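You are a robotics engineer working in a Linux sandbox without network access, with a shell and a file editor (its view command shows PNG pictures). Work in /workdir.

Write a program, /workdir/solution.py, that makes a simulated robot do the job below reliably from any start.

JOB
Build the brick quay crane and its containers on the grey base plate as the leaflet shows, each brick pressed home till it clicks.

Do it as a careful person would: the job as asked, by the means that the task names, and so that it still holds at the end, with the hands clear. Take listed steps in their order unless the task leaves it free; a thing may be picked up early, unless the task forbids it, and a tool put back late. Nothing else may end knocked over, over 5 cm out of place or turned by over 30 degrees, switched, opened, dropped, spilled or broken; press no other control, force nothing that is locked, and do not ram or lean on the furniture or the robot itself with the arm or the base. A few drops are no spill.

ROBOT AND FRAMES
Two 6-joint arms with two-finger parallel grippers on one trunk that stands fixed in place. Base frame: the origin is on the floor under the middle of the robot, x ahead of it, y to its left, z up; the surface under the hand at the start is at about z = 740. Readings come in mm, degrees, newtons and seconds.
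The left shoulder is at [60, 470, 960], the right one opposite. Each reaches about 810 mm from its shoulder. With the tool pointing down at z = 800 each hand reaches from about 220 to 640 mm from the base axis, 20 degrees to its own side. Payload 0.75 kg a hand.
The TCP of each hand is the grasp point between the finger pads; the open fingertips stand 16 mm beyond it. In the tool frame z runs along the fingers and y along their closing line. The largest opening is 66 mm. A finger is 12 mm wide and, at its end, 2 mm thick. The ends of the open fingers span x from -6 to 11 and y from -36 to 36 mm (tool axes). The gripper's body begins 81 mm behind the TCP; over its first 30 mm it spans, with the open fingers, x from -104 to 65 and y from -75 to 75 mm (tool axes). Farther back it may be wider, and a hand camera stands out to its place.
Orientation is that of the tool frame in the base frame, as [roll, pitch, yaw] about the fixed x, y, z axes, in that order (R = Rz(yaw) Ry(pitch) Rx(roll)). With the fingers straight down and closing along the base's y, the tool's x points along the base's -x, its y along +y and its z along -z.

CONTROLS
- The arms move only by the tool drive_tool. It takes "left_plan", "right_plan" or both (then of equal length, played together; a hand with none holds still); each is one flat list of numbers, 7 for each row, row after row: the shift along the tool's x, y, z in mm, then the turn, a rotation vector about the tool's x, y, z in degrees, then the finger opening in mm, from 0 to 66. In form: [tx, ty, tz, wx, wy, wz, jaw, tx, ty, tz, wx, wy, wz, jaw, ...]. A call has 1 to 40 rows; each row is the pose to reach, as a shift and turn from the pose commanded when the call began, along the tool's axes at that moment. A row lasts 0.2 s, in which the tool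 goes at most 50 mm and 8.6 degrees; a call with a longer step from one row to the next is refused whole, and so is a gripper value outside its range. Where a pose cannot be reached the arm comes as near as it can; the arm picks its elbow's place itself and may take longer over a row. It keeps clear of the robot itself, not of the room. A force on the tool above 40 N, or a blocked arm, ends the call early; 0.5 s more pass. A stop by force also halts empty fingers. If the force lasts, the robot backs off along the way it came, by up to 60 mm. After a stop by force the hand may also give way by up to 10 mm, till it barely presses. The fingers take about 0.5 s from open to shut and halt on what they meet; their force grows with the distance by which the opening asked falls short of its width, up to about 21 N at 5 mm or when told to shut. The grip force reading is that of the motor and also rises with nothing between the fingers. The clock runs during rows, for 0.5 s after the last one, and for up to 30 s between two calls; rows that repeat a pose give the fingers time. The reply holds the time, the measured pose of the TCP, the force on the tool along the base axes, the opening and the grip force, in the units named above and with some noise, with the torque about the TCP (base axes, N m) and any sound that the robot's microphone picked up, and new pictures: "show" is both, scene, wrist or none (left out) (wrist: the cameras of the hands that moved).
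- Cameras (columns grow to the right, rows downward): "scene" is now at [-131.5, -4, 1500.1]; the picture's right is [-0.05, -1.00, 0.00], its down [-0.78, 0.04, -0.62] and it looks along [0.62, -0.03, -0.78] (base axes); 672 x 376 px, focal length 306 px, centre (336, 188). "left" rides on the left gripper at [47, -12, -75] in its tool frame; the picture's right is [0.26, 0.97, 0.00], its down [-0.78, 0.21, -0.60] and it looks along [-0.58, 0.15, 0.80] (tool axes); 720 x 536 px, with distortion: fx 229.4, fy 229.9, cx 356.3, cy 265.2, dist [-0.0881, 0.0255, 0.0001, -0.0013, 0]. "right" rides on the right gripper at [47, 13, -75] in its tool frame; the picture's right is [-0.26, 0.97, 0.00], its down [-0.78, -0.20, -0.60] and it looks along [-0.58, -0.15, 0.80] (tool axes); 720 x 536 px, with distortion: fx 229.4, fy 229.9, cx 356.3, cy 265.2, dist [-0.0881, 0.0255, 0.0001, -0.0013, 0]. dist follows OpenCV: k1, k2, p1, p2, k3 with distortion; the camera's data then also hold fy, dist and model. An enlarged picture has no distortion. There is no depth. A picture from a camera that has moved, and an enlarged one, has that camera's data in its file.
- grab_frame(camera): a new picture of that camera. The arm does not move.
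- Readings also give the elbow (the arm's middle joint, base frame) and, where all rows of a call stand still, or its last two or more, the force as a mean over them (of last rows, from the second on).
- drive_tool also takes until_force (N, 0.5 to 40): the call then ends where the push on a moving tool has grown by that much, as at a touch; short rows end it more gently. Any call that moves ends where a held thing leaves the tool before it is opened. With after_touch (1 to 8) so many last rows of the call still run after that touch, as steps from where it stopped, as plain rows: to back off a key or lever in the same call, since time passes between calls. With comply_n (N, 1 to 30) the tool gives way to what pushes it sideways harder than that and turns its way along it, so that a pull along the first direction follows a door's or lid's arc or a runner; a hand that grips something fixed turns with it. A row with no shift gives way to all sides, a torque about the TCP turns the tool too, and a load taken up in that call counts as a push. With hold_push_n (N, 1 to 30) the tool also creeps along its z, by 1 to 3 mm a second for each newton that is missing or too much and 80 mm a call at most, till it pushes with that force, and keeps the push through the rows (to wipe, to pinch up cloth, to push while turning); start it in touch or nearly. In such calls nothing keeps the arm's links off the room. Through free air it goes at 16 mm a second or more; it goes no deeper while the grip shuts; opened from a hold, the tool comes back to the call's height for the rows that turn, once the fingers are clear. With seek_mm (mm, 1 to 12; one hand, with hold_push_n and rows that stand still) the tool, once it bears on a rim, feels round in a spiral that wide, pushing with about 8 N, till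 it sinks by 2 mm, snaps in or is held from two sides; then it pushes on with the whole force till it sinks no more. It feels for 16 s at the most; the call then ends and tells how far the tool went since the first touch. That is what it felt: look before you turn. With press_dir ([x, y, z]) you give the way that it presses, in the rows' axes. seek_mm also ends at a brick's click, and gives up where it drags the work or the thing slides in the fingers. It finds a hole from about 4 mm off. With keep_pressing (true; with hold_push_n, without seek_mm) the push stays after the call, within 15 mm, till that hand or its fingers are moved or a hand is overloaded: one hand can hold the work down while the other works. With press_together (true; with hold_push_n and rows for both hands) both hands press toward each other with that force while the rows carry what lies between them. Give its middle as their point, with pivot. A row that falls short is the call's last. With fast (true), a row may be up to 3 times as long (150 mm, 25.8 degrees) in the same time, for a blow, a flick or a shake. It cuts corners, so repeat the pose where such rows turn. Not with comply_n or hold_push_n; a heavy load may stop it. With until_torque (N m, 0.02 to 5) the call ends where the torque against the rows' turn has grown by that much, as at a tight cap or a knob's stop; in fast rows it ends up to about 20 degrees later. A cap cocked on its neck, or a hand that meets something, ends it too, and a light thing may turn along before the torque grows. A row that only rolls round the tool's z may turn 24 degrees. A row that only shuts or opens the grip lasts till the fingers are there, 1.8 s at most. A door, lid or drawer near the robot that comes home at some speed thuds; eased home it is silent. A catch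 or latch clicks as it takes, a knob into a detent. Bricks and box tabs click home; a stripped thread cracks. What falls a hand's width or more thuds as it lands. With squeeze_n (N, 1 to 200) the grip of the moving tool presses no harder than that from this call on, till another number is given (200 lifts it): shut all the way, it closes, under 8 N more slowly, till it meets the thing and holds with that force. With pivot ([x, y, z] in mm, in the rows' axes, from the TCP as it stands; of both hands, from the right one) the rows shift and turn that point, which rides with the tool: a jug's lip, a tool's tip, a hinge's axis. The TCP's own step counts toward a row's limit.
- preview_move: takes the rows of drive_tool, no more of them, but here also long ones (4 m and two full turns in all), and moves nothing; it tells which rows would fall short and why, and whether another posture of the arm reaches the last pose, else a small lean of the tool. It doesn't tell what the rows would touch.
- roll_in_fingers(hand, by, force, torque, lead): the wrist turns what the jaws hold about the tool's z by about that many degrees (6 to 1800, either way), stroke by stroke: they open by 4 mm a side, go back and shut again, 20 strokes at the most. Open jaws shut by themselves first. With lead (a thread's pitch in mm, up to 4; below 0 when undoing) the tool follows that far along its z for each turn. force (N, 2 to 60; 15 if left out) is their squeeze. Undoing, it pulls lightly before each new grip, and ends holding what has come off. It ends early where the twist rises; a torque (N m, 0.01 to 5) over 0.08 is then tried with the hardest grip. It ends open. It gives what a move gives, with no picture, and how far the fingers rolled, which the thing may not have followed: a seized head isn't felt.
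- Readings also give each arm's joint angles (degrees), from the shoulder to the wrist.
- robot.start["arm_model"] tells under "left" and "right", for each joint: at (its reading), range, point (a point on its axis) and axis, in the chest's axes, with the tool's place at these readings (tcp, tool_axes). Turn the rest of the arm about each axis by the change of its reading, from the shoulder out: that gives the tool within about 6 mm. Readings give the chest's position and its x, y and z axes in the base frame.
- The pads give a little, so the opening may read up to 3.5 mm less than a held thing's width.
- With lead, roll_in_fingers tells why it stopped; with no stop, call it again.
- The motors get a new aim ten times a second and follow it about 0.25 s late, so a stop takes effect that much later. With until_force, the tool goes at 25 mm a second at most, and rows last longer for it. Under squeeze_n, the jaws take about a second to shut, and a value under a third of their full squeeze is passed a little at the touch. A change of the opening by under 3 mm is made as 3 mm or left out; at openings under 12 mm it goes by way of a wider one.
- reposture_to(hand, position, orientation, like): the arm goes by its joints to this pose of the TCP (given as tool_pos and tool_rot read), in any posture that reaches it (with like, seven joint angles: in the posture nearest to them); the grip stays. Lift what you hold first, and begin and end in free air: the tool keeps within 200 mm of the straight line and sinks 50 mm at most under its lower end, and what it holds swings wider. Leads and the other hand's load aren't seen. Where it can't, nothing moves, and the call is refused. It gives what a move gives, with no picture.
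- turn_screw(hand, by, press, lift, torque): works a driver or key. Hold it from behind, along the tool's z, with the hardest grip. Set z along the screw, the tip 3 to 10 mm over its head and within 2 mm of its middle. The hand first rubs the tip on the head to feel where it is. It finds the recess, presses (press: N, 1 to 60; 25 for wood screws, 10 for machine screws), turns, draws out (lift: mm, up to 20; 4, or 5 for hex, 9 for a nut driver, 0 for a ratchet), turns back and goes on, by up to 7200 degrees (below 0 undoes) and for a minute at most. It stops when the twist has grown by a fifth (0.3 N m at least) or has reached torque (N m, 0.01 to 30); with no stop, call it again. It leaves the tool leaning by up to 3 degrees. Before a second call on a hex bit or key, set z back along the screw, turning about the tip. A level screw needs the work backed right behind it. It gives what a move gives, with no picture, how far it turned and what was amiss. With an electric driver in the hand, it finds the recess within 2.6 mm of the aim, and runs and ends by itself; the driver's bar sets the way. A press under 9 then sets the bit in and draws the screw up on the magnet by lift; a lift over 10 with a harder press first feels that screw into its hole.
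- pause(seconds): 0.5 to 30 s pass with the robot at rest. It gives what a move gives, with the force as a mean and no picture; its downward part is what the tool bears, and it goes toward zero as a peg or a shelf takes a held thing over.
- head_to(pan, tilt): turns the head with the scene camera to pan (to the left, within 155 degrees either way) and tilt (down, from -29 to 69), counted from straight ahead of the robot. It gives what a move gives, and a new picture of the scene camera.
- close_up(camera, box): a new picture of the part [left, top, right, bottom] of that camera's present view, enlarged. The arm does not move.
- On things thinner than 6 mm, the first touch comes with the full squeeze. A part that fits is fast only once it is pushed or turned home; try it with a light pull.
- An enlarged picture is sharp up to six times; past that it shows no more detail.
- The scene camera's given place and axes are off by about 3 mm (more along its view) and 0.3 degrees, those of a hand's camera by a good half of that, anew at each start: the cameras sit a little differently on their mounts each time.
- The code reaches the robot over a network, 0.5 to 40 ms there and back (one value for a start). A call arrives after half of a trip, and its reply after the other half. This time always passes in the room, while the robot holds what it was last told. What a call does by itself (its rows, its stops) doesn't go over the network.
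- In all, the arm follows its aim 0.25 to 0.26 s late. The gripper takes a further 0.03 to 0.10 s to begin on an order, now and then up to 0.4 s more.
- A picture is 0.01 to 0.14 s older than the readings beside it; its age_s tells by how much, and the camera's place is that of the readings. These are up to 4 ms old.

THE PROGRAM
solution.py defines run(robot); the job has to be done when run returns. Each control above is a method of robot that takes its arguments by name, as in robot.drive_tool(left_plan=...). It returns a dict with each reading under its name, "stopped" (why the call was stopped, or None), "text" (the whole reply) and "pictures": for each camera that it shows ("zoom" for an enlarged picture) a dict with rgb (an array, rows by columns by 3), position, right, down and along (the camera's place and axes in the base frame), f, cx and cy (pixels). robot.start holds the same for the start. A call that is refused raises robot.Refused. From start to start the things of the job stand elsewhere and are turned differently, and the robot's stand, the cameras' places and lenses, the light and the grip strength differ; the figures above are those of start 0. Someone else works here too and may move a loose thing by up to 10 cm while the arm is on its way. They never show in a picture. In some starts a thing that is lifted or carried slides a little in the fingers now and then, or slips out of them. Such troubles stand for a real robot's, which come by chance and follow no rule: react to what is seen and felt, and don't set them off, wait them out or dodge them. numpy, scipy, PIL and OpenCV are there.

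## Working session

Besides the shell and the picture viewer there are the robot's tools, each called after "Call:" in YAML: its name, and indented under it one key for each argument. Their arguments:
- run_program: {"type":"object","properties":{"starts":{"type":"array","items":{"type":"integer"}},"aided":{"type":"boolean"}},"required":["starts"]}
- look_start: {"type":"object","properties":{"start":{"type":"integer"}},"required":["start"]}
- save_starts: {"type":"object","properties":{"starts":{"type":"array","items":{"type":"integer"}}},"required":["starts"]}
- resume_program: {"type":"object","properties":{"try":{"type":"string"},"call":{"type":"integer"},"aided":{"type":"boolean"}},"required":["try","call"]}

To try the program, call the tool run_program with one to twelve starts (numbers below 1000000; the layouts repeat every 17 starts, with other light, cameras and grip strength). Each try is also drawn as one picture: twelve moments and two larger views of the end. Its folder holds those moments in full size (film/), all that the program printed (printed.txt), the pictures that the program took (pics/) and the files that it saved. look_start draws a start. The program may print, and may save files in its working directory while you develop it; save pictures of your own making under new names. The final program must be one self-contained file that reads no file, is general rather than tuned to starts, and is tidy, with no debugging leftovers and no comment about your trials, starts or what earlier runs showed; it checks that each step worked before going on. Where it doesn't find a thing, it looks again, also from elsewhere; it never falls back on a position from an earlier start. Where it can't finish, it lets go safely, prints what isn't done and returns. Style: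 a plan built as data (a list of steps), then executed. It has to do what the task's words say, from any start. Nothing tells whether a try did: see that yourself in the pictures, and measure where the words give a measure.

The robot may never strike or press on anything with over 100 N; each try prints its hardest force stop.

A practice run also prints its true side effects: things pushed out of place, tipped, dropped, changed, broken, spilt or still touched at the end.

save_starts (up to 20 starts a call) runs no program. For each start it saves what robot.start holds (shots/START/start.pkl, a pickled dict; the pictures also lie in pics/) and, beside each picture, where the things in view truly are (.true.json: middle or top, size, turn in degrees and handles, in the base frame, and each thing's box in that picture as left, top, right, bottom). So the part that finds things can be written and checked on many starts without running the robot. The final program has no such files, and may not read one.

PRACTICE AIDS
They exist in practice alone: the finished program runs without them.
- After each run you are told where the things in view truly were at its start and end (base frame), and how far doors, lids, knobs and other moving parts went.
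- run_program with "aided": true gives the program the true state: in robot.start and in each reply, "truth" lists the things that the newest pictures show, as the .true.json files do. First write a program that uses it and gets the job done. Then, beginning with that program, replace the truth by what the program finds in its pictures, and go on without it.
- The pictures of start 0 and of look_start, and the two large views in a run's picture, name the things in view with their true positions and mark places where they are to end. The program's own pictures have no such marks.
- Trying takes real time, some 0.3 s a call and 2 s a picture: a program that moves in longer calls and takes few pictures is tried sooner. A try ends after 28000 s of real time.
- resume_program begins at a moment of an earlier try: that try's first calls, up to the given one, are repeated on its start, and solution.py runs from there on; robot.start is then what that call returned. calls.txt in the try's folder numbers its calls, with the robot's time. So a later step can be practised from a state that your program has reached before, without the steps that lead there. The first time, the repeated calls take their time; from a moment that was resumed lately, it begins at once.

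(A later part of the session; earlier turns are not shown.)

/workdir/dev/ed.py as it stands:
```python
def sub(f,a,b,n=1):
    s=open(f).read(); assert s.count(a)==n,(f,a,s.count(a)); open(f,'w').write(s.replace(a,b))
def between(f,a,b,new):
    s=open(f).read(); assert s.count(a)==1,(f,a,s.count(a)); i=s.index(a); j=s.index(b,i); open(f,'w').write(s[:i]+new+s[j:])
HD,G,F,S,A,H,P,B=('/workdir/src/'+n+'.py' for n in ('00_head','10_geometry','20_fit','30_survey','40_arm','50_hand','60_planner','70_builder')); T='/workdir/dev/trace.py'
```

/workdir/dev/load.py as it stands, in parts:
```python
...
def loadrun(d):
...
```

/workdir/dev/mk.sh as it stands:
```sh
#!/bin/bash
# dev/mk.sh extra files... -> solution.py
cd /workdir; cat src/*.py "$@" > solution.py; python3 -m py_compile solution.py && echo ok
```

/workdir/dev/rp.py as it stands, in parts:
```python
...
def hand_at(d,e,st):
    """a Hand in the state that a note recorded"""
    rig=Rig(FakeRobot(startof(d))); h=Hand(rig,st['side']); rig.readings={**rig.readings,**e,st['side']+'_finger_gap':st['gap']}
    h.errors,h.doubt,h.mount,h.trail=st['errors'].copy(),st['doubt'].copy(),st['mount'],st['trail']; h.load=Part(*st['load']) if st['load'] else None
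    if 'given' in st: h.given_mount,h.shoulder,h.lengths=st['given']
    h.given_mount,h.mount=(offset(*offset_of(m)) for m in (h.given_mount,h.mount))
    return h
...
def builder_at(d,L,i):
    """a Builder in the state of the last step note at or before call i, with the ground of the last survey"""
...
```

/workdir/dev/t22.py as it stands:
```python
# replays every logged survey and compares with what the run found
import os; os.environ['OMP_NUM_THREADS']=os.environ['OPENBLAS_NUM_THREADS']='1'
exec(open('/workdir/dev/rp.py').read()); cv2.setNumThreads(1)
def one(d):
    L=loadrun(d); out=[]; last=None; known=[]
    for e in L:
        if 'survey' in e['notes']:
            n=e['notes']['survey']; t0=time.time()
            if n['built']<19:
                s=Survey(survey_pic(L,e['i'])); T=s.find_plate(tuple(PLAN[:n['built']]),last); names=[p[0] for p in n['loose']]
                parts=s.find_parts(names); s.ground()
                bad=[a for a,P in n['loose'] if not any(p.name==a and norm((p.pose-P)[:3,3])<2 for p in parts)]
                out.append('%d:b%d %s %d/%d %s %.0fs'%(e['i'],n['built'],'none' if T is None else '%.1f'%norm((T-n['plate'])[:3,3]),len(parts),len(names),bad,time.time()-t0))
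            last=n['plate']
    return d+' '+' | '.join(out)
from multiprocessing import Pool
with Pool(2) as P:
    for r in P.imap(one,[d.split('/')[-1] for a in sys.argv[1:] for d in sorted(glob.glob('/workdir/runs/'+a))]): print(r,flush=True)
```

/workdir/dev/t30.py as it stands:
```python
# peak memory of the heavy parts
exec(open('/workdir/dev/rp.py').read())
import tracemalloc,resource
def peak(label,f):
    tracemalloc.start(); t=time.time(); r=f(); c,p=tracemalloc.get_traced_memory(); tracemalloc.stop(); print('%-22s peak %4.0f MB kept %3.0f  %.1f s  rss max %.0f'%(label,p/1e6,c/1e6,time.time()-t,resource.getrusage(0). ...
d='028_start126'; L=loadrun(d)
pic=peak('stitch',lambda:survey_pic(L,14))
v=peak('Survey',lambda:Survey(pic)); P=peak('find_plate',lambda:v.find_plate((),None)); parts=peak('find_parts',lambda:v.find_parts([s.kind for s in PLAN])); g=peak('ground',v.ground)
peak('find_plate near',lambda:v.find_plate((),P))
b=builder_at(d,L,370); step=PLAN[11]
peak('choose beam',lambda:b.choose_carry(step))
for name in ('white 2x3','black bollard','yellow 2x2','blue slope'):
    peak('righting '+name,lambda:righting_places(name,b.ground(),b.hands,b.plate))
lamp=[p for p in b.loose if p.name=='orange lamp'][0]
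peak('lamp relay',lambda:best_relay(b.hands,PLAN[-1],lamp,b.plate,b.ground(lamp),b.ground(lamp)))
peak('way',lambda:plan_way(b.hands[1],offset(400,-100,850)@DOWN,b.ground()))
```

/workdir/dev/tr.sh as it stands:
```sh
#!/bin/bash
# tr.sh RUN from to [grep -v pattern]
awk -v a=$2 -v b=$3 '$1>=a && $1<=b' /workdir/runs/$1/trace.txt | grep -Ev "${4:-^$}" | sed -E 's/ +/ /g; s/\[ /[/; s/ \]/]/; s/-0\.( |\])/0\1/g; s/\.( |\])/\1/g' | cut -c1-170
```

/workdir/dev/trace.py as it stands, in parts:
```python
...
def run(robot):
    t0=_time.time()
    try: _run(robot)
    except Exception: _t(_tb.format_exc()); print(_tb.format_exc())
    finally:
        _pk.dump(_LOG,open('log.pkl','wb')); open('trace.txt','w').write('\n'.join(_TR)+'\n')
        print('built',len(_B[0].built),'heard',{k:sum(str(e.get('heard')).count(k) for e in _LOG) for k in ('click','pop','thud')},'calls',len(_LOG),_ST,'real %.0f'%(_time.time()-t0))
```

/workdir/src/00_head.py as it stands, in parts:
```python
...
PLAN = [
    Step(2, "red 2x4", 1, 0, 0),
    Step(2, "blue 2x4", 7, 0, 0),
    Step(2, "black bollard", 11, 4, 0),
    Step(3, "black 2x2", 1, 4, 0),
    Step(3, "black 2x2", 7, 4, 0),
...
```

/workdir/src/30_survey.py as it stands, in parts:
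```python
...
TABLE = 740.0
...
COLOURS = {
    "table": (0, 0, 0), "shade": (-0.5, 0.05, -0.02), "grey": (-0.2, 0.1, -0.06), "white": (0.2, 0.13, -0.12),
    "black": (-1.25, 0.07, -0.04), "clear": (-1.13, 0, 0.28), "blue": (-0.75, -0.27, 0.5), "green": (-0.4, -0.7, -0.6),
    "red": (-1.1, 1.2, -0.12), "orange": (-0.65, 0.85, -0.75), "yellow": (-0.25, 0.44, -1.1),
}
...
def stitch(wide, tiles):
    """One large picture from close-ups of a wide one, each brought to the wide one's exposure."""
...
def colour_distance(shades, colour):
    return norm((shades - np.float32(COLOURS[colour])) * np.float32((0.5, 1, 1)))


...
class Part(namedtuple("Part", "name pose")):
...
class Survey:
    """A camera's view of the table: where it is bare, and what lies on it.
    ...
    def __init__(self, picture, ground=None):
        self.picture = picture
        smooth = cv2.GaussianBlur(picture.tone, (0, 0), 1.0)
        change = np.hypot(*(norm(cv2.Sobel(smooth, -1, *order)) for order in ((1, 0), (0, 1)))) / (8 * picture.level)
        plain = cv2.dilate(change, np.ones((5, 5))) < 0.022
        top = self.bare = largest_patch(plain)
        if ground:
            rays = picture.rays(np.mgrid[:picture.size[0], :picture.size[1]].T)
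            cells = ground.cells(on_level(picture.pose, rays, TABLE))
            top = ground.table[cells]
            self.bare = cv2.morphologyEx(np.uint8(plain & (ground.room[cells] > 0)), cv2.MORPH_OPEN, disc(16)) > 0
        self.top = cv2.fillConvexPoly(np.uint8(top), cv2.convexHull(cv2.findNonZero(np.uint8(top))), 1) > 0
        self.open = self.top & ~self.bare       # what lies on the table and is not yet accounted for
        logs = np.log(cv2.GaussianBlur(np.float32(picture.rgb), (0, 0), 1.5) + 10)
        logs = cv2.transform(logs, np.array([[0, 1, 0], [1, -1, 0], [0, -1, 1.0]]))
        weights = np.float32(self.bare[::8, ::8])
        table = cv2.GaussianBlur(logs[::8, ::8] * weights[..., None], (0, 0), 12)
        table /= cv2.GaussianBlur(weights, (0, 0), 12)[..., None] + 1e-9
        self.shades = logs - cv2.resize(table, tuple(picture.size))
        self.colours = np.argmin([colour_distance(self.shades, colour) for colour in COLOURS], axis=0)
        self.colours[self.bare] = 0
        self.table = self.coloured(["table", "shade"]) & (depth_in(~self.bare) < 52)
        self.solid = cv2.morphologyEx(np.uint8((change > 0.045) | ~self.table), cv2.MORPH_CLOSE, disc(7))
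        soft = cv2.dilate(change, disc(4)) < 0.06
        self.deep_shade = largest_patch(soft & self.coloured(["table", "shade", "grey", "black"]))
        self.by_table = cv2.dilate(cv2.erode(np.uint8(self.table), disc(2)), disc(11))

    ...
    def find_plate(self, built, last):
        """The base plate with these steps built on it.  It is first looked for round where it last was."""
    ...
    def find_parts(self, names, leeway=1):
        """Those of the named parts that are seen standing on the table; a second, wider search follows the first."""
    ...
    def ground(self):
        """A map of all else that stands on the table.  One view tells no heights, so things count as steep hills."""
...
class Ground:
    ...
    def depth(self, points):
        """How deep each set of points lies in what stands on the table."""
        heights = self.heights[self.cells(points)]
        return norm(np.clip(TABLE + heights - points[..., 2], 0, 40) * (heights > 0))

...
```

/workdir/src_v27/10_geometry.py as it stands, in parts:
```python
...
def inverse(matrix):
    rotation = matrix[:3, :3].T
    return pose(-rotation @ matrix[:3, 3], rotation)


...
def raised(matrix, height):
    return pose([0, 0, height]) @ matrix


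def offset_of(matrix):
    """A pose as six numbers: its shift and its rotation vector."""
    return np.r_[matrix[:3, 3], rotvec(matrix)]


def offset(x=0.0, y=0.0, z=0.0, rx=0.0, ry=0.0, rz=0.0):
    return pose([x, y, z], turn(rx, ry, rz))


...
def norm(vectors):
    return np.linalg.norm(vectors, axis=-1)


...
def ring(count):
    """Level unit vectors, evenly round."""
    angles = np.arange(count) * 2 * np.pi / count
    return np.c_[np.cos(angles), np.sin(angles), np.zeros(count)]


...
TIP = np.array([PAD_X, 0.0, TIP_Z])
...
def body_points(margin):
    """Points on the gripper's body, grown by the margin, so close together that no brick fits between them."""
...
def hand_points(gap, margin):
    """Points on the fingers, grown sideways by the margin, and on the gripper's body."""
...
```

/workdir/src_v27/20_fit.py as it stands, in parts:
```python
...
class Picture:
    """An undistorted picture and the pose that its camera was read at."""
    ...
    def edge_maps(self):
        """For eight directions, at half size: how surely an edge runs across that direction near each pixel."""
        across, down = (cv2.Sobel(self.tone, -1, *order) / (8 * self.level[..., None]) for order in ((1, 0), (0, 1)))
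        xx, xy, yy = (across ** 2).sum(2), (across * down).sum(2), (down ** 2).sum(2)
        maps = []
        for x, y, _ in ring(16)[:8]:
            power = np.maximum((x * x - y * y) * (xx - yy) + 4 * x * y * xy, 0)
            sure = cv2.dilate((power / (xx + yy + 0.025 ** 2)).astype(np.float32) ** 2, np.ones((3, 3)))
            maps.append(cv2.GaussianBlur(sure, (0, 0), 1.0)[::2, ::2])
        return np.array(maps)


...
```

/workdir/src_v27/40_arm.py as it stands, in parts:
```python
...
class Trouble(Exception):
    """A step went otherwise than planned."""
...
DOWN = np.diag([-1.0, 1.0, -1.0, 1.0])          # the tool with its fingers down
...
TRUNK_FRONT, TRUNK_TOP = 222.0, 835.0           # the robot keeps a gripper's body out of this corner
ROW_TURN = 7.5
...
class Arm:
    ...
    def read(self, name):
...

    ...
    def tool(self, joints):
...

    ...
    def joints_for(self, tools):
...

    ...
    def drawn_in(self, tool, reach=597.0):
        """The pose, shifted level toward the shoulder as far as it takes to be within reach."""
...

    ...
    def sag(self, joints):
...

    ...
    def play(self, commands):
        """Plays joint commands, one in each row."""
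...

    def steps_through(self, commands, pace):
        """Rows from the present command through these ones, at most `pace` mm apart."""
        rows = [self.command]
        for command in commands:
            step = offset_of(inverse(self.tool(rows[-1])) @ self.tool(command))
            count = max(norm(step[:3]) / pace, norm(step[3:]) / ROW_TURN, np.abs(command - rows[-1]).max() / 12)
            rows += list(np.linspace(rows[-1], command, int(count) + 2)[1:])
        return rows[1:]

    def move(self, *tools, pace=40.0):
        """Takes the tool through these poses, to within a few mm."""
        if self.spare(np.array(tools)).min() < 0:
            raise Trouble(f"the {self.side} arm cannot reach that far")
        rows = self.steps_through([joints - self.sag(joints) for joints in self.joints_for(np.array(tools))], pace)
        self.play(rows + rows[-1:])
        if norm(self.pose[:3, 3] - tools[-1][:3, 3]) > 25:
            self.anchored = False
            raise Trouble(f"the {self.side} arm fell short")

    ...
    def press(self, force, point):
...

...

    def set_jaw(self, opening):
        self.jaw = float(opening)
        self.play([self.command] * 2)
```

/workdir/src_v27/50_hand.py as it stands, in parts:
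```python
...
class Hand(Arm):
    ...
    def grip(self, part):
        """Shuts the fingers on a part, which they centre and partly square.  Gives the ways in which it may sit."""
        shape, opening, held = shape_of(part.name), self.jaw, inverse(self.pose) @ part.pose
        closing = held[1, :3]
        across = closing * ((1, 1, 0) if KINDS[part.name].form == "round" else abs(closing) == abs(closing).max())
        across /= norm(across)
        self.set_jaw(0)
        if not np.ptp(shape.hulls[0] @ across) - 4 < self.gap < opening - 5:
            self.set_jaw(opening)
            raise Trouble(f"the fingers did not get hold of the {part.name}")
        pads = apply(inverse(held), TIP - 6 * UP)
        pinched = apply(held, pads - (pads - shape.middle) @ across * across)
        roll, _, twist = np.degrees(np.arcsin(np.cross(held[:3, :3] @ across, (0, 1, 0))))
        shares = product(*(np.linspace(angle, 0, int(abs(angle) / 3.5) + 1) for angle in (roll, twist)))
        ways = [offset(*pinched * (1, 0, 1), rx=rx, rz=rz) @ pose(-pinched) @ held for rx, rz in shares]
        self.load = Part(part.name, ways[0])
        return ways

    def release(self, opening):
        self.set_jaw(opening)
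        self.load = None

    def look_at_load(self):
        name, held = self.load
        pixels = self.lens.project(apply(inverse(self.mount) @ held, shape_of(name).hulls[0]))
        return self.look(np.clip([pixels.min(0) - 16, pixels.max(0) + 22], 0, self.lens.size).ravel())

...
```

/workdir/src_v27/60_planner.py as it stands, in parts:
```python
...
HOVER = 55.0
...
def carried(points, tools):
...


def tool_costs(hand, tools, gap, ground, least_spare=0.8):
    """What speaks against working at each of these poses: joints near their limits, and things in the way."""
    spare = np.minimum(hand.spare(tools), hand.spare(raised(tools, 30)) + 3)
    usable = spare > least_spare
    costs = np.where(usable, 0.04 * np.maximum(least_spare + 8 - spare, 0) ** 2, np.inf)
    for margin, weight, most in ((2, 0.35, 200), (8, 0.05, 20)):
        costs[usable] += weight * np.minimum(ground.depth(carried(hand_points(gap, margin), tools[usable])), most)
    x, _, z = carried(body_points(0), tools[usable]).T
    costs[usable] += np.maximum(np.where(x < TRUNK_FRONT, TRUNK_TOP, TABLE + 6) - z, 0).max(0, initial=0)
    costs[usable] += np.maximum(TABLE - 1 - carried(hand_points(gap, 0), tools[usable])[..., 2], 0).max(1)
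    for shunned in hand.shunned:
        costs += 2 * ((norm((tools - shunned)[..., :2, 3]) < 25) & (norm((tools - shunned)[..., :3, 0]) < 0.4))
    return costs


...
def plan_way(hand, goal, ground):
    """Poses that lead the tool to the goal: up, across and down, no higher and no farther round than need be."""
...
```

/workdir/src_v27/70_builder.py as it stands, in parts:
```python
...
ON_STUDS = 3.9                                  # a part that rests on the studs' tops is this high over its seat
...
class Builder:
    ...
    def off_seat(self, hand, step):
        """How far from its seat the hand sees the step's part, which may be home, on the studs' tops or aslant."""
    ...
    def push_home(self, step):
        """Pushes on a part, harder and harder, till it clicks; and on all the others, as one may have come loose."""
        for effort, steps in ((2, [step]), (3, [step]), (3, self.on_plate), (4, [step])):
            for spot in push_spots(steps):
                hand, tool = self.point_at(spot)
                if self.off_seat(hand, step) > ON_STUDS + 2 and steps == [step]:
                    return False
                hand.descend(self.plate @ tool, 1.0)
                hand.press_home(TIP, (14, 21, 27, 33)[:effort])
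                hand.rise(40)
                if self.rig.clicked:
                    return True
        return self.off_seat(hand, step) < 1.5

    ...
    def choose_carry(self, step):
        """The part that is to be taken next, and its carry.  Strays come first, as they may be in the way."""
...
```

```bash
cd /workdir && dev/tr.sh 028_start126 369 460; dev/tr.sh 028_start118 375 505 'locate|load'
```

```text
 369 fitted True
 369 == STEP 11 yellow beam t=705
 369 pick left yellow beam [391.3 248.8 168.3] lean 0 roll 0 twist -0 open 48 cost 2.5
 373 locate 0.85 793 [-0.1 -0.5 -0.3 -0.1 -0.1 0.1]
 374 descend miss [0.2 -2 0] Fz 8.40
 375 locate 0.78 720 [-0.2 0.6 -0.3 -0.1 -0.1 0]
 376 grip 30.80
 378 load 0.84 701 [0.5 0 0 -0.2 0.1 -0.3] gap 30.80 over 0.1
 378 put_down left
 381 load 0.87 701 [0 0 0 0 0 0] gap 30.80 over 0.2
 382 descend miss [-0.2 -1.5 1.9] Fz 8.10
 383 descend miss [0.5 -0.5 1.8] Fz 11.10
 384 >> ['stopped in row 1 (left hand): the force on the tool passed its limit at 40 N (the readings are from after the stop); the commanded pose is now the measured one'
 384 !!!! put_down the left arm was stopped in row 1 (left hand): the force on the tool passed its limit at 40 N (the readings are from after the stop); the commanded pos
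 395 survey plate [381.6 -112.9 -172.4] loose 7 built 11
 395 put_down left
 397 load 0.00 0 [0 0 0 0 0 0] gap 48.40 over 0.2
 398 descend miss [0.5 -0.2 -0.1] Fz 4.50
 400 put [340.5 239.8 45]
 400 search [] missing []
 400 == STEP 11 yellow beam t=772
 400 pick left yellow beam [340.5 239.8 45] lean 6 roll 0 twist -0 open 48 cost 14.3
 402 locate 0.03 792 [10.4 -9.2 0 0 0 2.5]
 402 !!!! pick the yellow beam is not where it was
 411 survey plate [381.6 -112.9 -172.4] loose 8 built 11
 411 search ['yellow beam'] missing []
 411 inspect yellow beam [340.8 -0.2]
 413 leads 2
 414 make_out 0.88 903 [341.5 -2.1 740.1] tilt 0.01 levels 3
 414 inspected True [341.5 -2.1 740] tilt 0.00
 414 == STEP 11 yellow beam t=798
 414 pick right yellow beam [341.5 -2.1 -150.4] lean 0 roll 0 twist -0 open 48 cost 0.0
 416 locate 0.82 740 [0 -0.2 0.2 0 -0.1 0]
 417 descend miss [-6.2 0.5 -0.1] Fz 14.40
 418 locate 0.78 767 [-0.1 0 0.1 -0.2 0 0]
 419 descend miss [-1 -0.5 0.1] Fz 13.70
 420 locate 0.76 641 [0 0.1 0.2 -0.1 0 0]
 421 >> ['stopped in row 1 (right hand): the force on the tool passed its limit at 40 N (the readings are from after the stop); the commanded pose is now the measured one
 421 !!!! grip the right arm was stopped in row 1 (right hand): the force on the tool passed its limit at 40 N (the readings are from after the stop); the commanded pose 
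 446 survey plate [381.6 -112.9 -172.4] loose 7 built 11
 446 search [] missing ['yellow beam']
 446 inspect yellow beam [381.6 -112.9]
 447 >> ['heard: thud, thud']
 448 leads 1
 449 make_out 0.72 366 [458.6 -534.8 751.9] tilt 147.65 levels 1
 449 inspected -
 449 inspect yellow beam [491.6 -112.9]
 451 leads 1
 452 make_out 0.00 481 [473.4 -473.2 737.7] tilt 144.81 levels 1
 452 inspected -
 452 inspect yellow beam [340 -90]
 454 leads 1
 455 make_out 0.00 791 [448.5 -470.6 750.6] tilt 179.57 levels 1
 455 inspected -
 455 inspect yellow beam [530 -90]
 457 leads 1
 458 make_out 0.55 490 [475.1 -470.1 740] tilt 144.08 levels 1
 458 inspected -
 458 inspect yellow beam [340 -270]
 460 leads 2
 375 rel [-0.2 -0.3 2.9 0.2 -0.2 0] miss 0.36
 375 caught True
 377 fitted False
 377 push_home
 379 off_seat 2.39
 380 descend miss [0.6 0.6 0.8] Fz 3.50
 381 press 14 moved [0.1 0.4 -2] F [ 5.6 5.8 15.7]
 382 press 21 moved [0.1 0 -0.1] F [-6.4 -7.8 22.3]
 383 press 0 moved [-0.1 -0.1 0] F [10 11.5 5.4]
 386 off_seat 1.80
 387 descend miss [0.1 0 0.9] Fz 4.20
 388 >> ['heard: pop']
 388 press 14 moved [-0.4 -0.6 -2.6] F [1.7 2.7 14.4]
 389 >> ['heard: click']
 389 press 21 moved [0.1 -0.1 -0.2] F [-2.3 -2 21.6]
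 390 press 0 moved [-0.5 -0.2 0.1] F [-1 -1.7 0.8]
 393 off_seat 0.22
 394 descend miss [-1 -0.1 -1] Fz 1.80
 395 press 14 moved [0.3 0 -0.4] F [ 3.2 2.9 16.5]
 396 press 21 moved [0 0 -0.1] F [ 9.4 8.7 23.4]
 397 press 0 moved [-0.5 -0.2 0.1] F [-1.1 -1.9 -0.6]
 400 off_seat 0.31
 401 descend miss [-0.2 -0.3 -0.9] Fz 2.20
 402 press 14 moved [0 -0.6 -1] F [-2.5 -2.9 14.5]
 403 press 21 moved [0.1 0 0] F [ 5.1 5.9 23.7]
 404 press 27 moved [0 0 0] F [-0.5 0.6 29.4]
 405 press 0 moved [-0.1 0 0] F [2.5 3.6 5.1]
 408 off_seat 0.15
 409 descend miss [-0.4 -0.9 -0.6] Fz 1.30
 410 press 14 moved [0.3 -0.6 -0.9] F [-0.1 -1.2 16.6]
 411 press 21 moved [0 -0.1 0] F [ 2.6 2.2 24 ]
 412 press 27 moved [0 0 -0.1] F [ 6.6 5.2 28.4]
 413 press 0 moved [-0.2 0.1 0.1] F [-0.2 -0.6 0.9]
 416 off_seat 0.20
 417 descend miss [-0.8 -0.1 -0.8] Fz 1.20
 418 press 14 moved [0 -0.1 -0.9] F [ 5.1 5.2 19]
 419 press 21 moved [0 -0.1 0] F [ 6.1 6.1 24.8]
 420 press 27 moved [0.1 0 -0.1] F [ 4.8 3.6 31.8]
 421 press 0 moved [-1.3 -0.8 0.2] F [-7.9 -7.8 0.6]
 424 off_seat 0.42
 425 descend miss [3.3 1.1 3.6] Fz 9.70
 426 press 14 moved [0 0.1 -0.2] F [-0.2 -0.8 18.9]
 427 press 21 moved [0 -0.1 0] F [-2.3 -0.6 24.2]
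 428 press 27 moved [0.1 0 -0.1] F [ 1.8 -0.9 30.4]
 429 press 0 moved [0.1 0.2 0.2] F [4.8 1.3 2.1]
 432 off_seat 0.23
 433 descend miss [-0.9 -1.9 -1.5] Fz 3.30
 434 press 14 moved [0.3 0.1 0] F [3.9 7.4 17.7]
 435 press 21 moved [0.1 0 -0.1] F [ 5.8 6.5 27.2]
 436 press 27 moved [0 0 0] F [1.6 1.2 30.9]
 437 press 0 moved [-0.2 0 0.1] F [3.6 4.1 1.7]
 440 off_seat 0.10
 441 descend miss [0.5 0.6 2.8] Fz 7.10
 442 press 14 moved [-0.1 -0.1 -0.2] F [-3.5 -4.2 18]
 443 press 21 moved [0 0 0] F [0.2 -0.2 23.1]
 444 press 27 moved [0 0 0] F [-0.5 -0.3 27.7]
 445 press 0 moved [-0.3 -0.2 0.1] F [-2.7 -3.1 2.2]
 448 off_seat 0.25
 449 descend miss [-0.3 1 -1.5] Fz 2.10
 450 press 14 moved [0.1 -0.1 -0.1] F [-0.2 -0.1 18.5]
 451 press 21 moved [0 0 0] F [-6 -6.9 22.9]
 452 press 27 moved [0.1 0 -0.1] F [ 8 9 30.7]
 453 press 0 moved [-0.2 0 0.1] F [7.7 8.6 4.8]
 456 off_seat 0.06
 457 descend miss [-0.6 -0.9 -1.4] Fz 2.20
 458 press 14 moved [0.3 0 -0.1] F [-4.5 -3.7 16.1]
 459 press 21 moved [0 0 0] F [-2.1 -1.5 21.9]
 460 press 27 moved [0.1 -0.1 0] F [ 4 2.8 29 ]
 461 press 0 moved [-0.3 0.1 0.1] F [-1.4 -1.3 0.8]
 464 off_seat 0.12
 465 descend miss [-0.2 -0.3 -1.2] Fz 1.80
 466 press 14 moved [0.2 0 -0.4] F [-3 -4.1 15.6]
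 467 press 21 moved [0.1 0 0] F [ 0.5 1.1 24.4]
 468 press 27 moved [0 0 -0.1] F [-4.2 -4.1 29.2]
 469 press 0 moved [-0.8 -0.6 0.2] F [2.2 2.3 0.7]
 472 off_seat 0.29
 473 descend miss [0.3 0 -1.5] Fz 1.80
 474 press 14 moved [0.3 0.2 -0.1] F [ 4.4 5.1 19.4]
 475 press 21 moved [0.1 -0.1 0] F [-2.2 -2.9 23.4]
 476 press 27 moved [0 0 -0.1] F [ 9.4 10.4 31.5]
 477 >> ['stopped in row 6 (right hand): the force on the tool passed its limit at 41 N (the readings are from after the stop); the commanded pose is now the measured one
 477 !!!! press the right arm was stopped in row 6 (right hand): the force on the tool passed its limit at 41 N (the readings are from after the stop); the commanded pose
 479 press 0 moved [0 -0.3 -0.2] F [3.3 3.3 2.8]
 482 off_seat 0.08
 483 descend miss [-0.3 0.2 -1.5] Fz 2.00
 484 press 14 moved [0.3 0 0] F [ 2.3 2 18.6]
 485 press 21 moved [0 -0.1 -0.1] F [-4.9 -3.8 22.8]
 486 press 27 moved [0 0 0] F [2.4 1.8 29.9]
 487 >> ['stopped in row 6 (right hand): the force on the tool passed its limit at 40 N (the readings are from after the stop); the commanded pose is now the measured one
 487 !!!! press the right arm was stopped in row 6 (right hand): the force on the tool passed its limit at 40 N (the readings are from after the stop); the commanded pose
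 489 press 0 moved [-0.1 -0.3 0] F [-2 -1.9 0.5]
 492 off_seat 0.09
 493 descend miss [-0.3 -0.8 -1.4] Fz 2.30
 494 press 14 moved [0.1 0.3 -0.4] F [ 0.8 0.5 19.2]
 495 press 21 moved [0 -0.1 0] F [ 1.9 1.5 24.7]
 496 press 27 moved [0 -0.2 0] F [-3 -2.8 30.8]
 497 >> ['stopped in row 6 (right hand): the force on the tool passed its limit at 43 N (the readings are from after the stop); the commanded pose is now the measured one
 497 !!!! press the right arm was stopped in row 6 (right hand): the force on the tool passed its limit at 43 N (the readings are from after the stop); the commanded pose
 499 press 0 moved [-0.9 -0.5 0.3] F [-7.2 -6.6 0.4]
 501 off_seat 0.09
 501 pushed True
 501 == STEP 12 blue 2x2 t=953
 501 pick right blue 2x2 [308.5 -315.1 56.3] lean 0 roll 0 twist -0 open 48 cost 0.0
 505 descend miss [1.1 1.8 1.4] Fz 3.80
```

```bash
cd /workdir && cat > /tmp/q4.py <<'EOF'
exec(open('/workdir/dev/rp.py').read())
L=loadrun('028_start126')
for i in (374,376,382,383,384,385,386,417,419,421,422,423):
    e=L[i-1]; s='left' if i<400 else 'right'; print(i,e['control'],e['t'],e[s+'_tool_pos'],e[s+'_tool_rot'],e[s+'_wrist_force'],e[s+'_finger_gap'],e[s+'_gripper_force'])
L=loadrun('027_start6')
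for i in (746,747,748,749,797,799,800,801,857,859,860):
    e=L[i-1]; s='right'; print(i,e['control'],e['t'],e[s+'_tool_pos'],e[s+'_tool_rot'],e[s+'_wrist_force'],e[s+'_finger_gap'],e[s+'_gripper_force'])
d='028_start117'; L=loadrun(d); b=builder_at(d,L,221)
st=[x for x in L[:221] if 'load' in x['notes']][-1]['notes']['load']; h=hand_at(d,L[220],st); h.load=None; h.jaw=48; h.anchored=True; h.aim=h.tool(h.joints-h.sag(h.joints)*(1,1.9,1,1,1,1))
way=plan_way(h,offset(330,h.shoulder[1],TABLE+350)@DOWN,b.ground()); rows=h.steps_through([j-h.sag(j) for j in h.joints_for(np.array(way))],40.)
for a,c in zip([h.command]+rows,rows[:12]): s=offset_of(inverse(h.tool(a))@h.tool(c)); print(h.side,c,norm(s[:3]).round(1),norm(s[3:]).round(1))
EOF
python3 /tmp/q4.py; cat > /tmp/q5.py <<'EOF'
import pickle,glob,numpy as np
out=[]
for f in sorted(glob.glob('/workdir/runs/02[234678]*/log.pkl')):
    L=pickle.load(open(f,'rb')); last=None
    for i,e in enumerate(L):
        if e['control']=='drive_tool':
            (k,p),=[(k,v) for k,v in e['args'].items() if 'plan' in k]; p=np.reshape(p,(-1,7)); s=k.split('_')[0]
            if len(p)==2 and abs(p[:,:6]).max()<1e-3 and last and last[s+'_tool_pos'][2]<775 and 'descend' in last['notes']:
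                out.append((last[s+'_wrist_force'][2],p[0,6]>1,bool(e['stopped']),f.split('/')[-2],i+1,last[s+'_tool_pos'],e[s+'_wrist_force']))
            last=e
out.sort(reverse=True); print(len(out))
for o in out[:45]: print(o)
EOF
python3 /tmp/q5.py
```

```text
374 drive_tool 720.9 [391.1, 240.5, 755.9] [-180.0, -2.5, -18.5] [-9.1, 6.4, 8.4] 48.2 0.2
376 drive_tool 722.4 [392.6, 242.1, 755.9] [-179.8, -2.4, -18.3] [-5.7, 6.4, 8.5] 30.8 25.2
382 drive_tool 736.3 [337.2, -9.2, 758.8] [-178.1, 1.1, -156.3] [-7.8, 15.4, 8.1] 30.8 24.6
383 drive_tool 739.7 [338.0, -8.2, 758.7] [-178.2, 1.1, -156.6] [-9.7, 15.5, 11.1] 30.8 24.7
384 drive_tool 740.4 [336.9, -5.8, 759.1] [-179.0, 0.9, -156.4] [1.8, -3.7, -1.5] 45.4 0.6
385 reposture_to 741.1 [338.0, -6.4, 759.3] [-178.7, 1.1, -156.5] [2.1, -4.3, -2.2] 36.4 0.0
386 drive_tool 743.2 [337.2, -4.2, 799.0] [-178.9, 0.9, -156.4] [3.4, -5.0, -8.0] 48.4 0.0
417 drive_tool 833.7 [359.1, 2.4, 757.7] [179.7, -4.5, -153.6] [-15.0, -22.4, 14.4] 48.4 1.9
419 drive_tool 837.4 [364.2, 1.3, 757.7] [179.2, -3.7, -153.2] [-9.8, -15.1, 13.7] 48.2 1.9
421 drive_tool 838.5 [369.4, -0.6, 757.5] [179.5, -3.4, -153.6] [9.1, 14.1, -0.3] 30.8 25.4
422 reposture_to 839.8 [368.9, -0.7, 757.5] [179.6, -3.4, -153.6] [8.2, 13.8, 0.5] 32.0 0.5
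423 drive_tool 841.9 [368.6, -0.6, 797.1] [179.4, -3.4, -153.6] [3.1, 5.7, -6.5] 30.8 25.0
746 drive_tool 1452.1 [341.4, -301.4, 758.2] [178.7, -0.7, 170.2] [-8.2, -6.1, 19.7] 31.0 27.9
747 drive_tool 1452.8 [340.8, -302.0, 757.4] [179.0, -0.7, 170.7] [-2.4, -1.1, 3.0] 39.6 0.1
748 reposture_to 1453.5 [340.7, -301.9, 757.4] [179.1, -0.7, 170.4] [1.9, 1.2, -2.3] 39.3 0.1
749 drive_tool 1455.5 [339.7, -300.9, 797.5] [178.6, -0.6, 171.3] [1.6, 1.3, -8.1] 43.2 0.1
797 drive_tool 1568.2 [341.2, -304.4, 757.0] [-178.9, -1.2, 80.0] [-9.4, -7.4, 20.4] 48.5 2.3
799 drive_tool 1569.3 [341.3, -303.9, 757.1] [-179.0, -1.0, 80.6] [-0.1, -0.2, 1.5] 30.7 27.7
800 reposture_to 1570.5 [341.4, -303.8, 757.2] [-178.9, -1.0, 80.8] [3.8, 1.8, 0.3] 31.4 3.6
801 drive_tool 1572.4 [340.5, -304.4, 797.0] [-178.9, -1.0, 80.7] [0.1, -0.8, -8.4] 30.7 25.9
857 drive_tool 1693.0 [323.8, -470.6, 756.6] [179.8, 1.3, -100.0] [-10.6, -0.3, 25.9] 48.8 2.8
859 drive_tool 1694.0 [326.0, -470.2, 757.0] [179.8, 1.2, -99.3] [3.5, 0.4, -1.3] 42.6 0.1
860 reposture_to 1694.7 [325.8, -470.2, 757.0] [179.8, 1.2, -99.4] [0.6, -0.1, -3.1] 42.6 0.0
right [52.97 42.72 88.23 64.13 32.29 81.43] 27.8 6.1
right [50.67 38.51 92.8  63.76 33.91 73.42] 28.6 6.5
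right [48.29 34.33 96.78 62.06 35.65 66.8 ] 28.7 6.4
right [ 45.83  30.17 100.2   59.27  37.52  61.33] 28.7 6.3
right [ 43.3   26.01 103.08  55.67  39.58  56.79] 28.7 6.2
right [ 40.71  21.9  105.43  51.49  41.91  52.96] 28.8 6.1
right [ 38.06  17.86 107.24  46.97  44.57  49.6 ] 28.8 6.0
right [ 35.35  13.95 108.52  42.31  47.6   46.5 ] 28.8 5.9
right [ 32.6   10.22 109.28  37.7   51.    43.46] 28.9 5.7
right [ 29.81   6.75 109.52  33.24  54.75  40.34] 28.9 5.6
right [ 26.98   3.59 109.26  29.    58.78  37.04] 28.9 5.4
right [ 24.13   0.8  108.54  25.    63.01  33.51] 29.0 5.2
1783
(25.9, np.False_, True, '027_start6', 859, [323.8, -470.6, 756.6], [3.5, 0.4, -1.3])
(23.7, np.True_, False, '024_start107', 339, [304.7, -191.7, 769.2], [-2.4, -1.4, -0.3])
(20.4, np.False_, True, '027_start6', 799, [341.2, -304.4, 757.0], [-0.1, -0.2, 1.5])
(19.7, np.True_, True, '027_start6', 747, [341.4, -301.4, 758.2], [-2.4, -1.1, 3.0])
(19.2, np.True_, False, '027_start12', 982, [368.5, -195.0, 760.9], [0.2, 0.3, 1.4])
(18.5, np.True_, False, '027_start12', 421, [366.9, -236.1, 760.8], [-1.5, -2.8, -0.1])
(18.2, np.True_, False, '027_start12', 270, [366.5, -256.7, 760.6], [-5.7, -2.6, -0.6])
(17.5, np.False_, False, '027_start6', 729, [347.9, -4.0, 759.5], [0.2, -0.2, 16.2])
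(17.0, np.True_, False, '027_start12', 779, [355.6, -236.7, 763.5], [-2.9, -2.7, 0.8])
(16.8, np.True_, False, '027_start12', 707, [355.9, -236.9, 763.4], [-2.2, -1.3, -0.8])
(16.8, np.True_, False, '027_start12', 493, [355.4, -237.3, 763.2], [-2.7, -1.6, 0.0])
(16.7, np.True_, False, '027_start12', 796, [362.1, -241.0, 761.6], [-3.4, -1.7, 0.6])
(16.7, np.True_, False, '027_start12', 725, [357.0, -236.8, 762.9], [-2.3, -2.4, 0.7])
(16.7, np.True_, False, '027_start12', 687, [356.3, -236.0, 763.4], [-3.0, -1.5, -0.2])
(16.7, np.True_, False, '027_start12', 651, [356.8, -237.2, 762.0], [-1.6, -1.8, -0.1])
(15.8, np.True_, False, '027_start12', 761, [356.8, -236.5, 763.0], [-1.4, -2.7, -0.5])
(15.8, np.True_, False, '027_start12', 743, [356.7, -235.8, 762.6], [-2.3, -2.4, 0.4])
(15.8, np.True_, False, '027_start12', 621, [356.6, -237.1, 763.1], [-2.1, -1.7, -1.0])
(14.9, np.True_, False, '027_start12', 603, [357.4, -238.1, 763.6], [-1.9, -1.4, 0.1])
(14.4, np.True_, False, '027_start12', 475, [356.9, -238.2, 762.9], [-2.2, -1.8, 0.8])
(14.3, np.True_, False, '027_start12', 511, [355.9, -236.7, 763.7], [-3.1, -2.7, 0.5])
(14.2, np.True_, False, '027_start12', 669, [356.8, -237.4, 763.0], [-2.3, -2.5, -0.1])
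(14.1, np.True_, False, '027_start12', 813, [357.7, -236.9, 763.4], [-2.0, -1.9, -0.5])
(13.8, np.True_, False, '027_start12', 567, [356.9, -238.2, 764.5], [-2.2, -1.8, -1.4])
(13.7, np.False_, True, '028_start126', 421, [364.2, 1.3, 757.7], [9.1, 14.1, -0.3])
(13.5, np.True_, False, '027_start12', 529, [356.2, -237.9, 763.2], [-2.9, -2.1, 0.6])
(13.4, np.True_, False, '027_start12', 585, [357.5, -235.9, 762.5], [-1.5, -1.4, 0.9])
(13.2, np.True_, False, '027_start12', 547, [357.7, -236.3, 762.5], [-1.9, -1.6, -0.1])
(12.3, np.True_, False, '024_start109', 570, [292.7, -23.0, 763.6], [-9.9, 10.4, 5.9])
(12.1, np.True_, False, '027_start6', 761, [440.1, -281.0, 757.2], [-14.3, -9.6, 15.2])
(11.7, np.True_, False, '024_start101', 764, [285.5, -133.9, 764.9], [-3.0, -2.1, 0.7])
(11.4, np.True_, False, '027_start0', 228, [404.2, -343.4, 765.4], [2.9, -1.0, -0.7])
(11.1, np.True_, True, '028_start126', 384, [338.0, -8.2, 758.7], [1.8, -3.7, -1.5])
(11.1, np.True_, False, '027_start12', 458, [360.1, -240.0, 761.1], [-3.0, -2.5, 0.3])
(10.9, np.True_, False, '022_start41', 514, [290.8, -33.1, 766.2], [-1.1, 4.4, 3.6])
(10.6, np.True_, False, '022_start41', 663, [291.7, -30.6, 766.0], [-1.3, 3.5, 4.9])
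(10.5, np.True_, False, '023_start67', 499, [299.0, -24.4, 765.3], [-7.7, 15.7, 2.9])
(10.3, np.True_, False, '027_start5', 731, [339.9, 106.4, 772.9], [-5.8, 2.9, 4.9])
(10.3, np.True_, False, '022_start41', 624, [288.9, -29.9, 762.3], [-6.4, 7.7, 7.1])
(9.4, np.True_, False, '027_start3', 141, [516.9, -303.8, 755.9], [-6.5, -1.3, 6.9])
(9.2, np.True_, False, '024_start109', 611, [293.6, -28.0, 766.2], [-3.1, 7.3, 3.7])
(9.2, np.True_, False, '022_start43', 533, [280.7, -10.9, 755.9], [2.1, -2.6, 2.8])
(9.1, np.True_, False, '028_start117', 575, [304.6, -20.1, 762.3], [-9.3, 17.5, 4.9])
(9.1, np.True_, False, '026_start101', 627, [289.3, -196.9, 765.0], [-1.9, -1.3, 0.2])
(8.9, np.True_, False, '024_start109', 315, [292.8, -27.9, 765.3], [-6.1, 13.4, 3.1])
```

```bash
cd /workdir && cat > /tmp/q4.py <<'EOF'
exec(open('/workdir/dev/rp.py').read())
d='028_start117'; L=loadrun(d); b=builder_at(d,L,221)
st=[x for x in L[:221] if 'load' in x['notes']][-1]['notes']['load']; h=hand_at(d,L[220],st); h.load=None; h.jaw=48; h.anchored=True; h.aim=h.tool(h.joints-h.sag(h.joints)*(1,1.9,1,1,1,1))
b.hands[1]=h; b.loose=[p for p in b.loose if p.name!='white 2x3']+[Part('white 2x3',offset(299.9,41.3,TABLE,rz=-89.9))]
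part,c=b.choose_carry(PLAN[6])
way=plan_way(h,h.drawn_in(raised(c.source@c.grasp,HOVER)),b.ground()); rows=h.steps_through([j-h.sag(j) for j in h.joints_for(np.array(way))],40.)
last=np.zeros(6)
for a,c in zip([h.command]+rows,rows[:14]):
    s=offset_of(inverse(h.tool(a))@h.tool(c)); r=offset_of(inverse(h.aim)@h.tool(c)); print(h.side,c,norm(s[:3]).round(1),norm(s[3:]).round(1),norm((r-last)[3:]).round(1)); last=r
EOF
python3 /tmp/q4.py; cat > /tmp/q5.py <<'EOF'
import pickle,glob,numpy as np
from scipy.spatial.transform import Rotation as R
out=[]
for f in sorted(glob.glob('/workdir/runs/02[4678]*/log.pkl')):
    L=pickle.load(open(f,'rb'))
    for i,e in enumerate(L):
        if e['control']=='drive_tool':
            (k,p),=[(k,v) for k,v in e['args'].items() if 'plan' in k]; p=np.vstack([np.zeros(7),np.reshape(p,(-1,7))]); r=R.from_rotvec(p[:,3:6],degrees=True)
            out.append((np.linalg.norm(np.diff(p[:,:3],axis=0),axis=1).max(),np.degrees((r[:-1].inv()*r[1:]).magnitude()).max(),np.linalg.norm(np.diff(p[:,3:6],axis=0),axis=1).max()))
out=np.array(out); print(len(out)); print(np.sort(out,axis=0)[-12:].T.round(2))
EOF
python3 /tmp/q5.py
```

```text
right [ 55.37  48.72  75.84  52.03  39.17 100.09] 10.6 7.3 7.3
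right [ 55.55  51.65  68.65  41.2   47.55 109.1 ] 5.4 7.6 7.6
right [ 55.73  54.59  61.46  30.37  55.92 118.1 ] 13.7 8.5 8.5
right [ 58.04  56.6   56.33  22.23  60.84 126.61] 6.0 6.8 6.8
right [ 60.35  58.62  51.21  14.09  65.75 135.11] 1.6 7.4 7.4
right [ 62.66  60.64  46.08   5.96  70.67 143.61] 3.0 8.0 8.1
right [ 64.97  62.66  40.95  -2.18  75.59 152.12] 7.1 8.7 8.9
right [ 64.97  62.66  40.95  -2.18  75.59 152.12] 0.0 0.0 0.0
14078
[[ 37.75  37.96  38.01  38.01  38.47  38.58  38.63  38.85  38.95  38.96
   39.02  39.77]
 [  7.51   7.53   7.54   7.55   7.56   7.58   7.58   7.64   7.66   7.66
    7.67  12.  ]
 [  7.59   7.62   7.67   7.7    7.74   7.79   7.81   7.81   7.85   8.12
    8.19 348.  ]]
```

```bash
cd /workdir && ls runs/028_start121/pics | sort -n | tail -n 15 | tr '\n' ' '; cat > /tmp/q6.py <<'EOF'
exec(open('/workdir/dev/rp.py').read())
for d,nb,P in (('028_start121',6,offset(414,-80,TABLE,rz=84-180)),('028_start123',11,offset(488,-143,TABLE,rz=-56))):
    fs=sorted(glob.glob('/workdir/runs/%s/pics/*.png'%d),key=lambda f:int(os.path.basename(f).split('_')[0]))[-7:]
    def pic(f):
        j=json.load(open(f[:-4]+'.json')); return Picture(dict(j,rgb=cv2.imread(f)[:,:,::-1]))
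    try: ps=[pic(f) for f in fs]
    except Exception as e: print(e); print(open(fs[0][:-4]+'.json').read()[:600]); break
    v=Survey(stitch(ps[0],ps[1:])); T=v.find_plate(tuple(PLAN[:nb]),P); parts=v.find_parts([s.kind for s in PLAN[nb:]]); v.ground(); print(d,offset_of(T),len(parts),19-nb)
EOF
python3 /tmp/q6.py
```

```text
242_zoom.png 250_scene.json 250_scene.png 251_zoom.json 251_zoom.png 252_zoom.json 252_zoom.png 253_zoom.json 253_zoom.png 254_zoom.json 254_zoom.png 255_zoom.json 255_zoom.png 256_zoom.json 256_zoom.png 028_start121 [411.52 -77.57 740.    -0.    -0.   -95.86] 13 13
028_start123 [ 487.45 -139.81  740.      0.      0.    -56.02] 8 8
```

```bash
cd /workdir && cat > /tmp/e4.py <<'EOF'
exec(open('/workdir/dev/ed.py').read())
# memory
sub(F,"        for x, y, _ in ring(16)[:8]:\n","        for x, y, _ in np.float32(ring(16)[:8]):\n")
sub(F,"cv2.dilate((power / (xx + yy + 0.025 ** 2)).astype(np.float32) ** 2, np.ones((3, 3)))","cv2.dilate((power / (xx + yy + 0.025 ** 2)) ** 2, np.ones((3, 3)))")
sub(F,"1.0)[::2, ::2])\n","1.0)[::2, ::2].copy())\n")
sub(S,'''        self.colours = np.argmin([colour_distance(self.shades, colour) for colour in COLOURS], axis=0)
''','''        self.colours = np.uint8([np.argmin([colour_distance(row, colour) for colour in COLOURS], axis=0)
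                                 for row in self.shades])
''')
between(P,"def tool_costs(","    for shunned in hand.shunned:",'''def crowding(tools, gap, ground):
    """How far a hand at each of these poses reaches into the table, what stands on it or the robot's trunk."""
    costs = sum(weight * np.minimum(ground.depth(carried(hand_points(gap, margin), tools)), most)
                for margin, weight, most in ((2, 0.35, 200), (8, 0.05, 20)))
    x, _, z = carried(body_points(0), tools).T
    costs += np.maximum(np.where(x < TRUNK_FRONT, TRUNK_TOP, TABLE + 6) - z, 0).max(0)
    return costs + np.maximum(TABLE - 1 - carried(hand_points(gap, 0), tools)[..., 2], 0).max(1)


def tool_costs(hand, tools, gap, ground, least_spare=0.8):
    """What speaks against working at each of these poses: joints near their limits, and things in the way."""
    spare = np.minimum(hand.spare(tools), hand.spare(raised(tools, 30)) + 3)
    usable = spare > least_spare
    costs = np.where(usable, 0.04 * np.maximum(least_spare + 8 - spare, 0) ** 2, np.inf)
    batches = np.array_split(tools[usable], usable.sum() // 200 + 1)
    costs[usable] += np.concatenate([crowding(batch, gap, ground) for batch in batches])
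''')
# rows
between(A,"    def steps_through(","    def move(",'''    def steps_through(self, commands, pace):
        """Rows from the present command through these ones, at most `pace` mm apart."""
        def is_too_far(first, last):
            step = offset_of(inverse(self.tool(first)) @ self.tool(last))
            return norm(step[:3]) > pace or norm(step[3:]) > ROW_TURN or np.abs(last - first).max() > 12

        rows = [self.command]
        for command in commands:
            leg = [rows[-1], command]
            while any(map(is_too_far, leg, leg[1:])):
                leg = np.linspace(rows[-1], command, len(leg) + 1)
            rows += list(leg[1:])
        return rows[1:]

''')
# jaws
sub(A,'''    def set_jaw(self, opening):
        self.jaw = float(opening)
        self.play([self.command] * 2)
''','''    def set_jaw(self, opening):
        """Fingers that bear on the table would jam, so the hand lets up first; a stop makes it let up as well."""
        if self.rests:
            self.press(0, TIP)
        self.jaw = float(opening)
        try:
            self.play([self.command] * 2)
        except Stopped:
            self.play([self.command] * 2)
''')
sub(H,'''        self.set_jaw(0)
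        if not np.ptp(shape.hulls[0] @ across) - 4 < self.gap < opening - 5:
            self.set_jaw(opening)
            raise Trouble(f"the fingers did not get hold of the {part.name}")
''','')
sub(H,'''        self.load = Part(part.name, ways[0])
        return ways

    def release(self, opening):
        self.set_jaw(opening)
        self.load = None
''','''        self.load = Part(part.name, ways[0])
        self.set_jaw(0)
        if not np.ptp(shape.hulls[0] @ across) - 4 < self.gap < opening - 5:
            self.release(opening)
            raise Trouble(f"the fingers did not get hold of the {part.name}")
        return ways

    def release(self, opening):
        self.load = None
        self.set_jaw(opening)
''')
sub(B,'''                if self.off_seat(hand, step) > ON_STUDS + 2 and steps == [step]:
                    return False
''','''                distance = self.off_seat(hand, step)
                if steps == [step] and (distance > ON_STUDS + 2 or distance < 0.5 and effort == 4):
                    return distance < 0.5
''')
EOF
python3 /tmp/e4.py && python3 dev/lint.py && python3 dev/t30.py && python3 -c "import numpy; print(numpy.__version__)"; grep -h -B3 -A12 'pop' runs/028_start125/trace.txt | grep -v -E 'locate|load' | cut -c1-120 | head -30
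```

```text
blank runs [] lines 2056
stitch                 peak   79 MB kept  27  0.5 s  rss max 185
Survey                 peak   85 MB kept  29  1.5 s  rss max 223
find_plate             peak   87 MB kept  12  6.8 s  rss max 266
find_parts             peak   19 MB kept   1  27.7 s  rss max 267
ground                 peak   37 MB kept   2  0.1 s  rss max 267
find_plate near        peak   44 MB kept   0  2.8 s  rss max 267
choose beam            peak    9 MB kept   1  0.8 s  rss max 347
righting white 2x3     peak   17 MB kept   0  2.1 s  rss max 347
righting black bollard peak   34 MB kept   0  4.6 s  rss max 347
righting yellow 2x2    peak   30 MB kept   0  4.0 s  rss max 347
righting blue slope    peak   12 MB kept   0  1.5 s  rss max 347
lamp relay             peak   11 MB kept   0  1.8 s  rss max 347
way                    peak    5 MB kept   0  0.4 s  rss max 347
2.3.5
 367       >> ['heard: click']
 367   press 14 moved [-0.  -0.5 -3. ] F [ 6.7  6.5 13. ]
 368   press 0 moved [-0.5 -0.5  0. ] F [-3.1 -2.9  2. ]
 369       >> ['heard: pop']
 371    off_seat 0.18
 372   descend miss [-0.1  0.3 -0. ] Fz 0.80
 373       >> ['heard: click']
 373   press 14 moved [ 0.1 -0.5 -1.7] F [ 0.4  0.7 17.9]
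 374   press 0 moved [-0.1  0.2  0. ] F [1.4 2.7 3.8]
 375  pushed True
 375 == STEP 12 blue 2x2 t=686
 375  pick right blue 2x2 [ 327.1 -448.6   89.5] lean 0 roll 0 twist -0 open 48 cost 0.0
 378 !!!! pick the blue 2x2 is not where it was
 388 survey plate [ 344.3 -138.2  -77.7] loose 7 built 12
```

```bash
cd /workdir && cat > /tmp/e5.py <<'EOF'
exec(open('/workdir/dev/ed.py').read())
sub(A,'''        if self.rests:
            self.press(0, TIP)
        self.jaw''','''        if self.rests:
            with suppress(Stopped):
                self.press(0, TIP)
        self.jaw''')
sub(T,"'real %.0f'%(_time.time()-t0))","'real %.0f'%(_time.time()-t0),'rss %.0f'%(__import__('resource').getrusage(0).ru_maxrss/1e3))")
EOF
python3 /tmp/e5.py && python3 dev/lint.py && python3 dev/t12.py 0 7 10 > /tmp/t12_c.txt; cat /tmp/t12_c.txt; grep -E '^( 0| 7|10) ' /tmp/t12_after.txt; python3 dev/t22.py '028_start120' '028_start122' | cut -c1-300; dev/mk.sh dev/trace.py; cp -r src src_v28
cat > dev/memlog.sh <<'EOF'
#!/bin/bash
for i in $(seq 1 1500); do echo "$(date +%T) $(free -m | awk '/Mem/{print $3,$7}') $(pgrep -c python)"; sleep 3; done > /tmp/mem.log
EOF
chmod +x dev/memlog.sh; (setsid nohup dev/memlog.sh >/dev/null 2>&1 &)
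```

```text
blank runs [] lines 2057
 0 22s R12r7>R R R R-6 L36>R L12 R12 R-6 R R-6 L>R L>R6 R-6 L>R R L-24>R L>R-6 L-12>R R 
 7 15s R R L>R R6 R-12 L6>R R R R L>R L36r7t42(yellow 2x2 19)>R L>R R L>R R R-12 L-48r14(blue slope 10)>R L>R L>R 
10 19s L-42r7t42(red 2x4 12)>L R L-42r7(black bollard 7)>R L6 R-12 L L>R L6 R12 R>L6 R-18 L-18 R18>L6 L18 R42>R6 L>R6 L12 L18 L>R6 
 0 41s R12r7>R R R R-6 L36>R L12 R12 R-6 R R-6 L>R L>R6 R-6 L>R R L-24>R L>R-6 L-12>R R 
 7 21s R R L>R R6 R-12 L6>R R R R L>R L36r7t42(yellow 2x2 19)>R L>R R L>R R R-12 L-48r14(blue slope 10)>R L>R L>R 
10 26s L-42r7t42(red 2x4 12)>L R L-42r7(black bollard 7)>R L6 R-12 L L>R L6 R12 R>L6 R-18 L-18 R18>L6 L18 R42>R6 L>R6 L12 L18 L>R6 
028_start120 13:b0 0.0 19/19 [] 20s | 35:b0 0.0 19/19 [] 19s | 323:b9 0.0 9/9 [] 9s
028_start122 13:b0 0.0 19/19 [] 20s | 594:b17 0.0 2/2 [] 9s
ok
```

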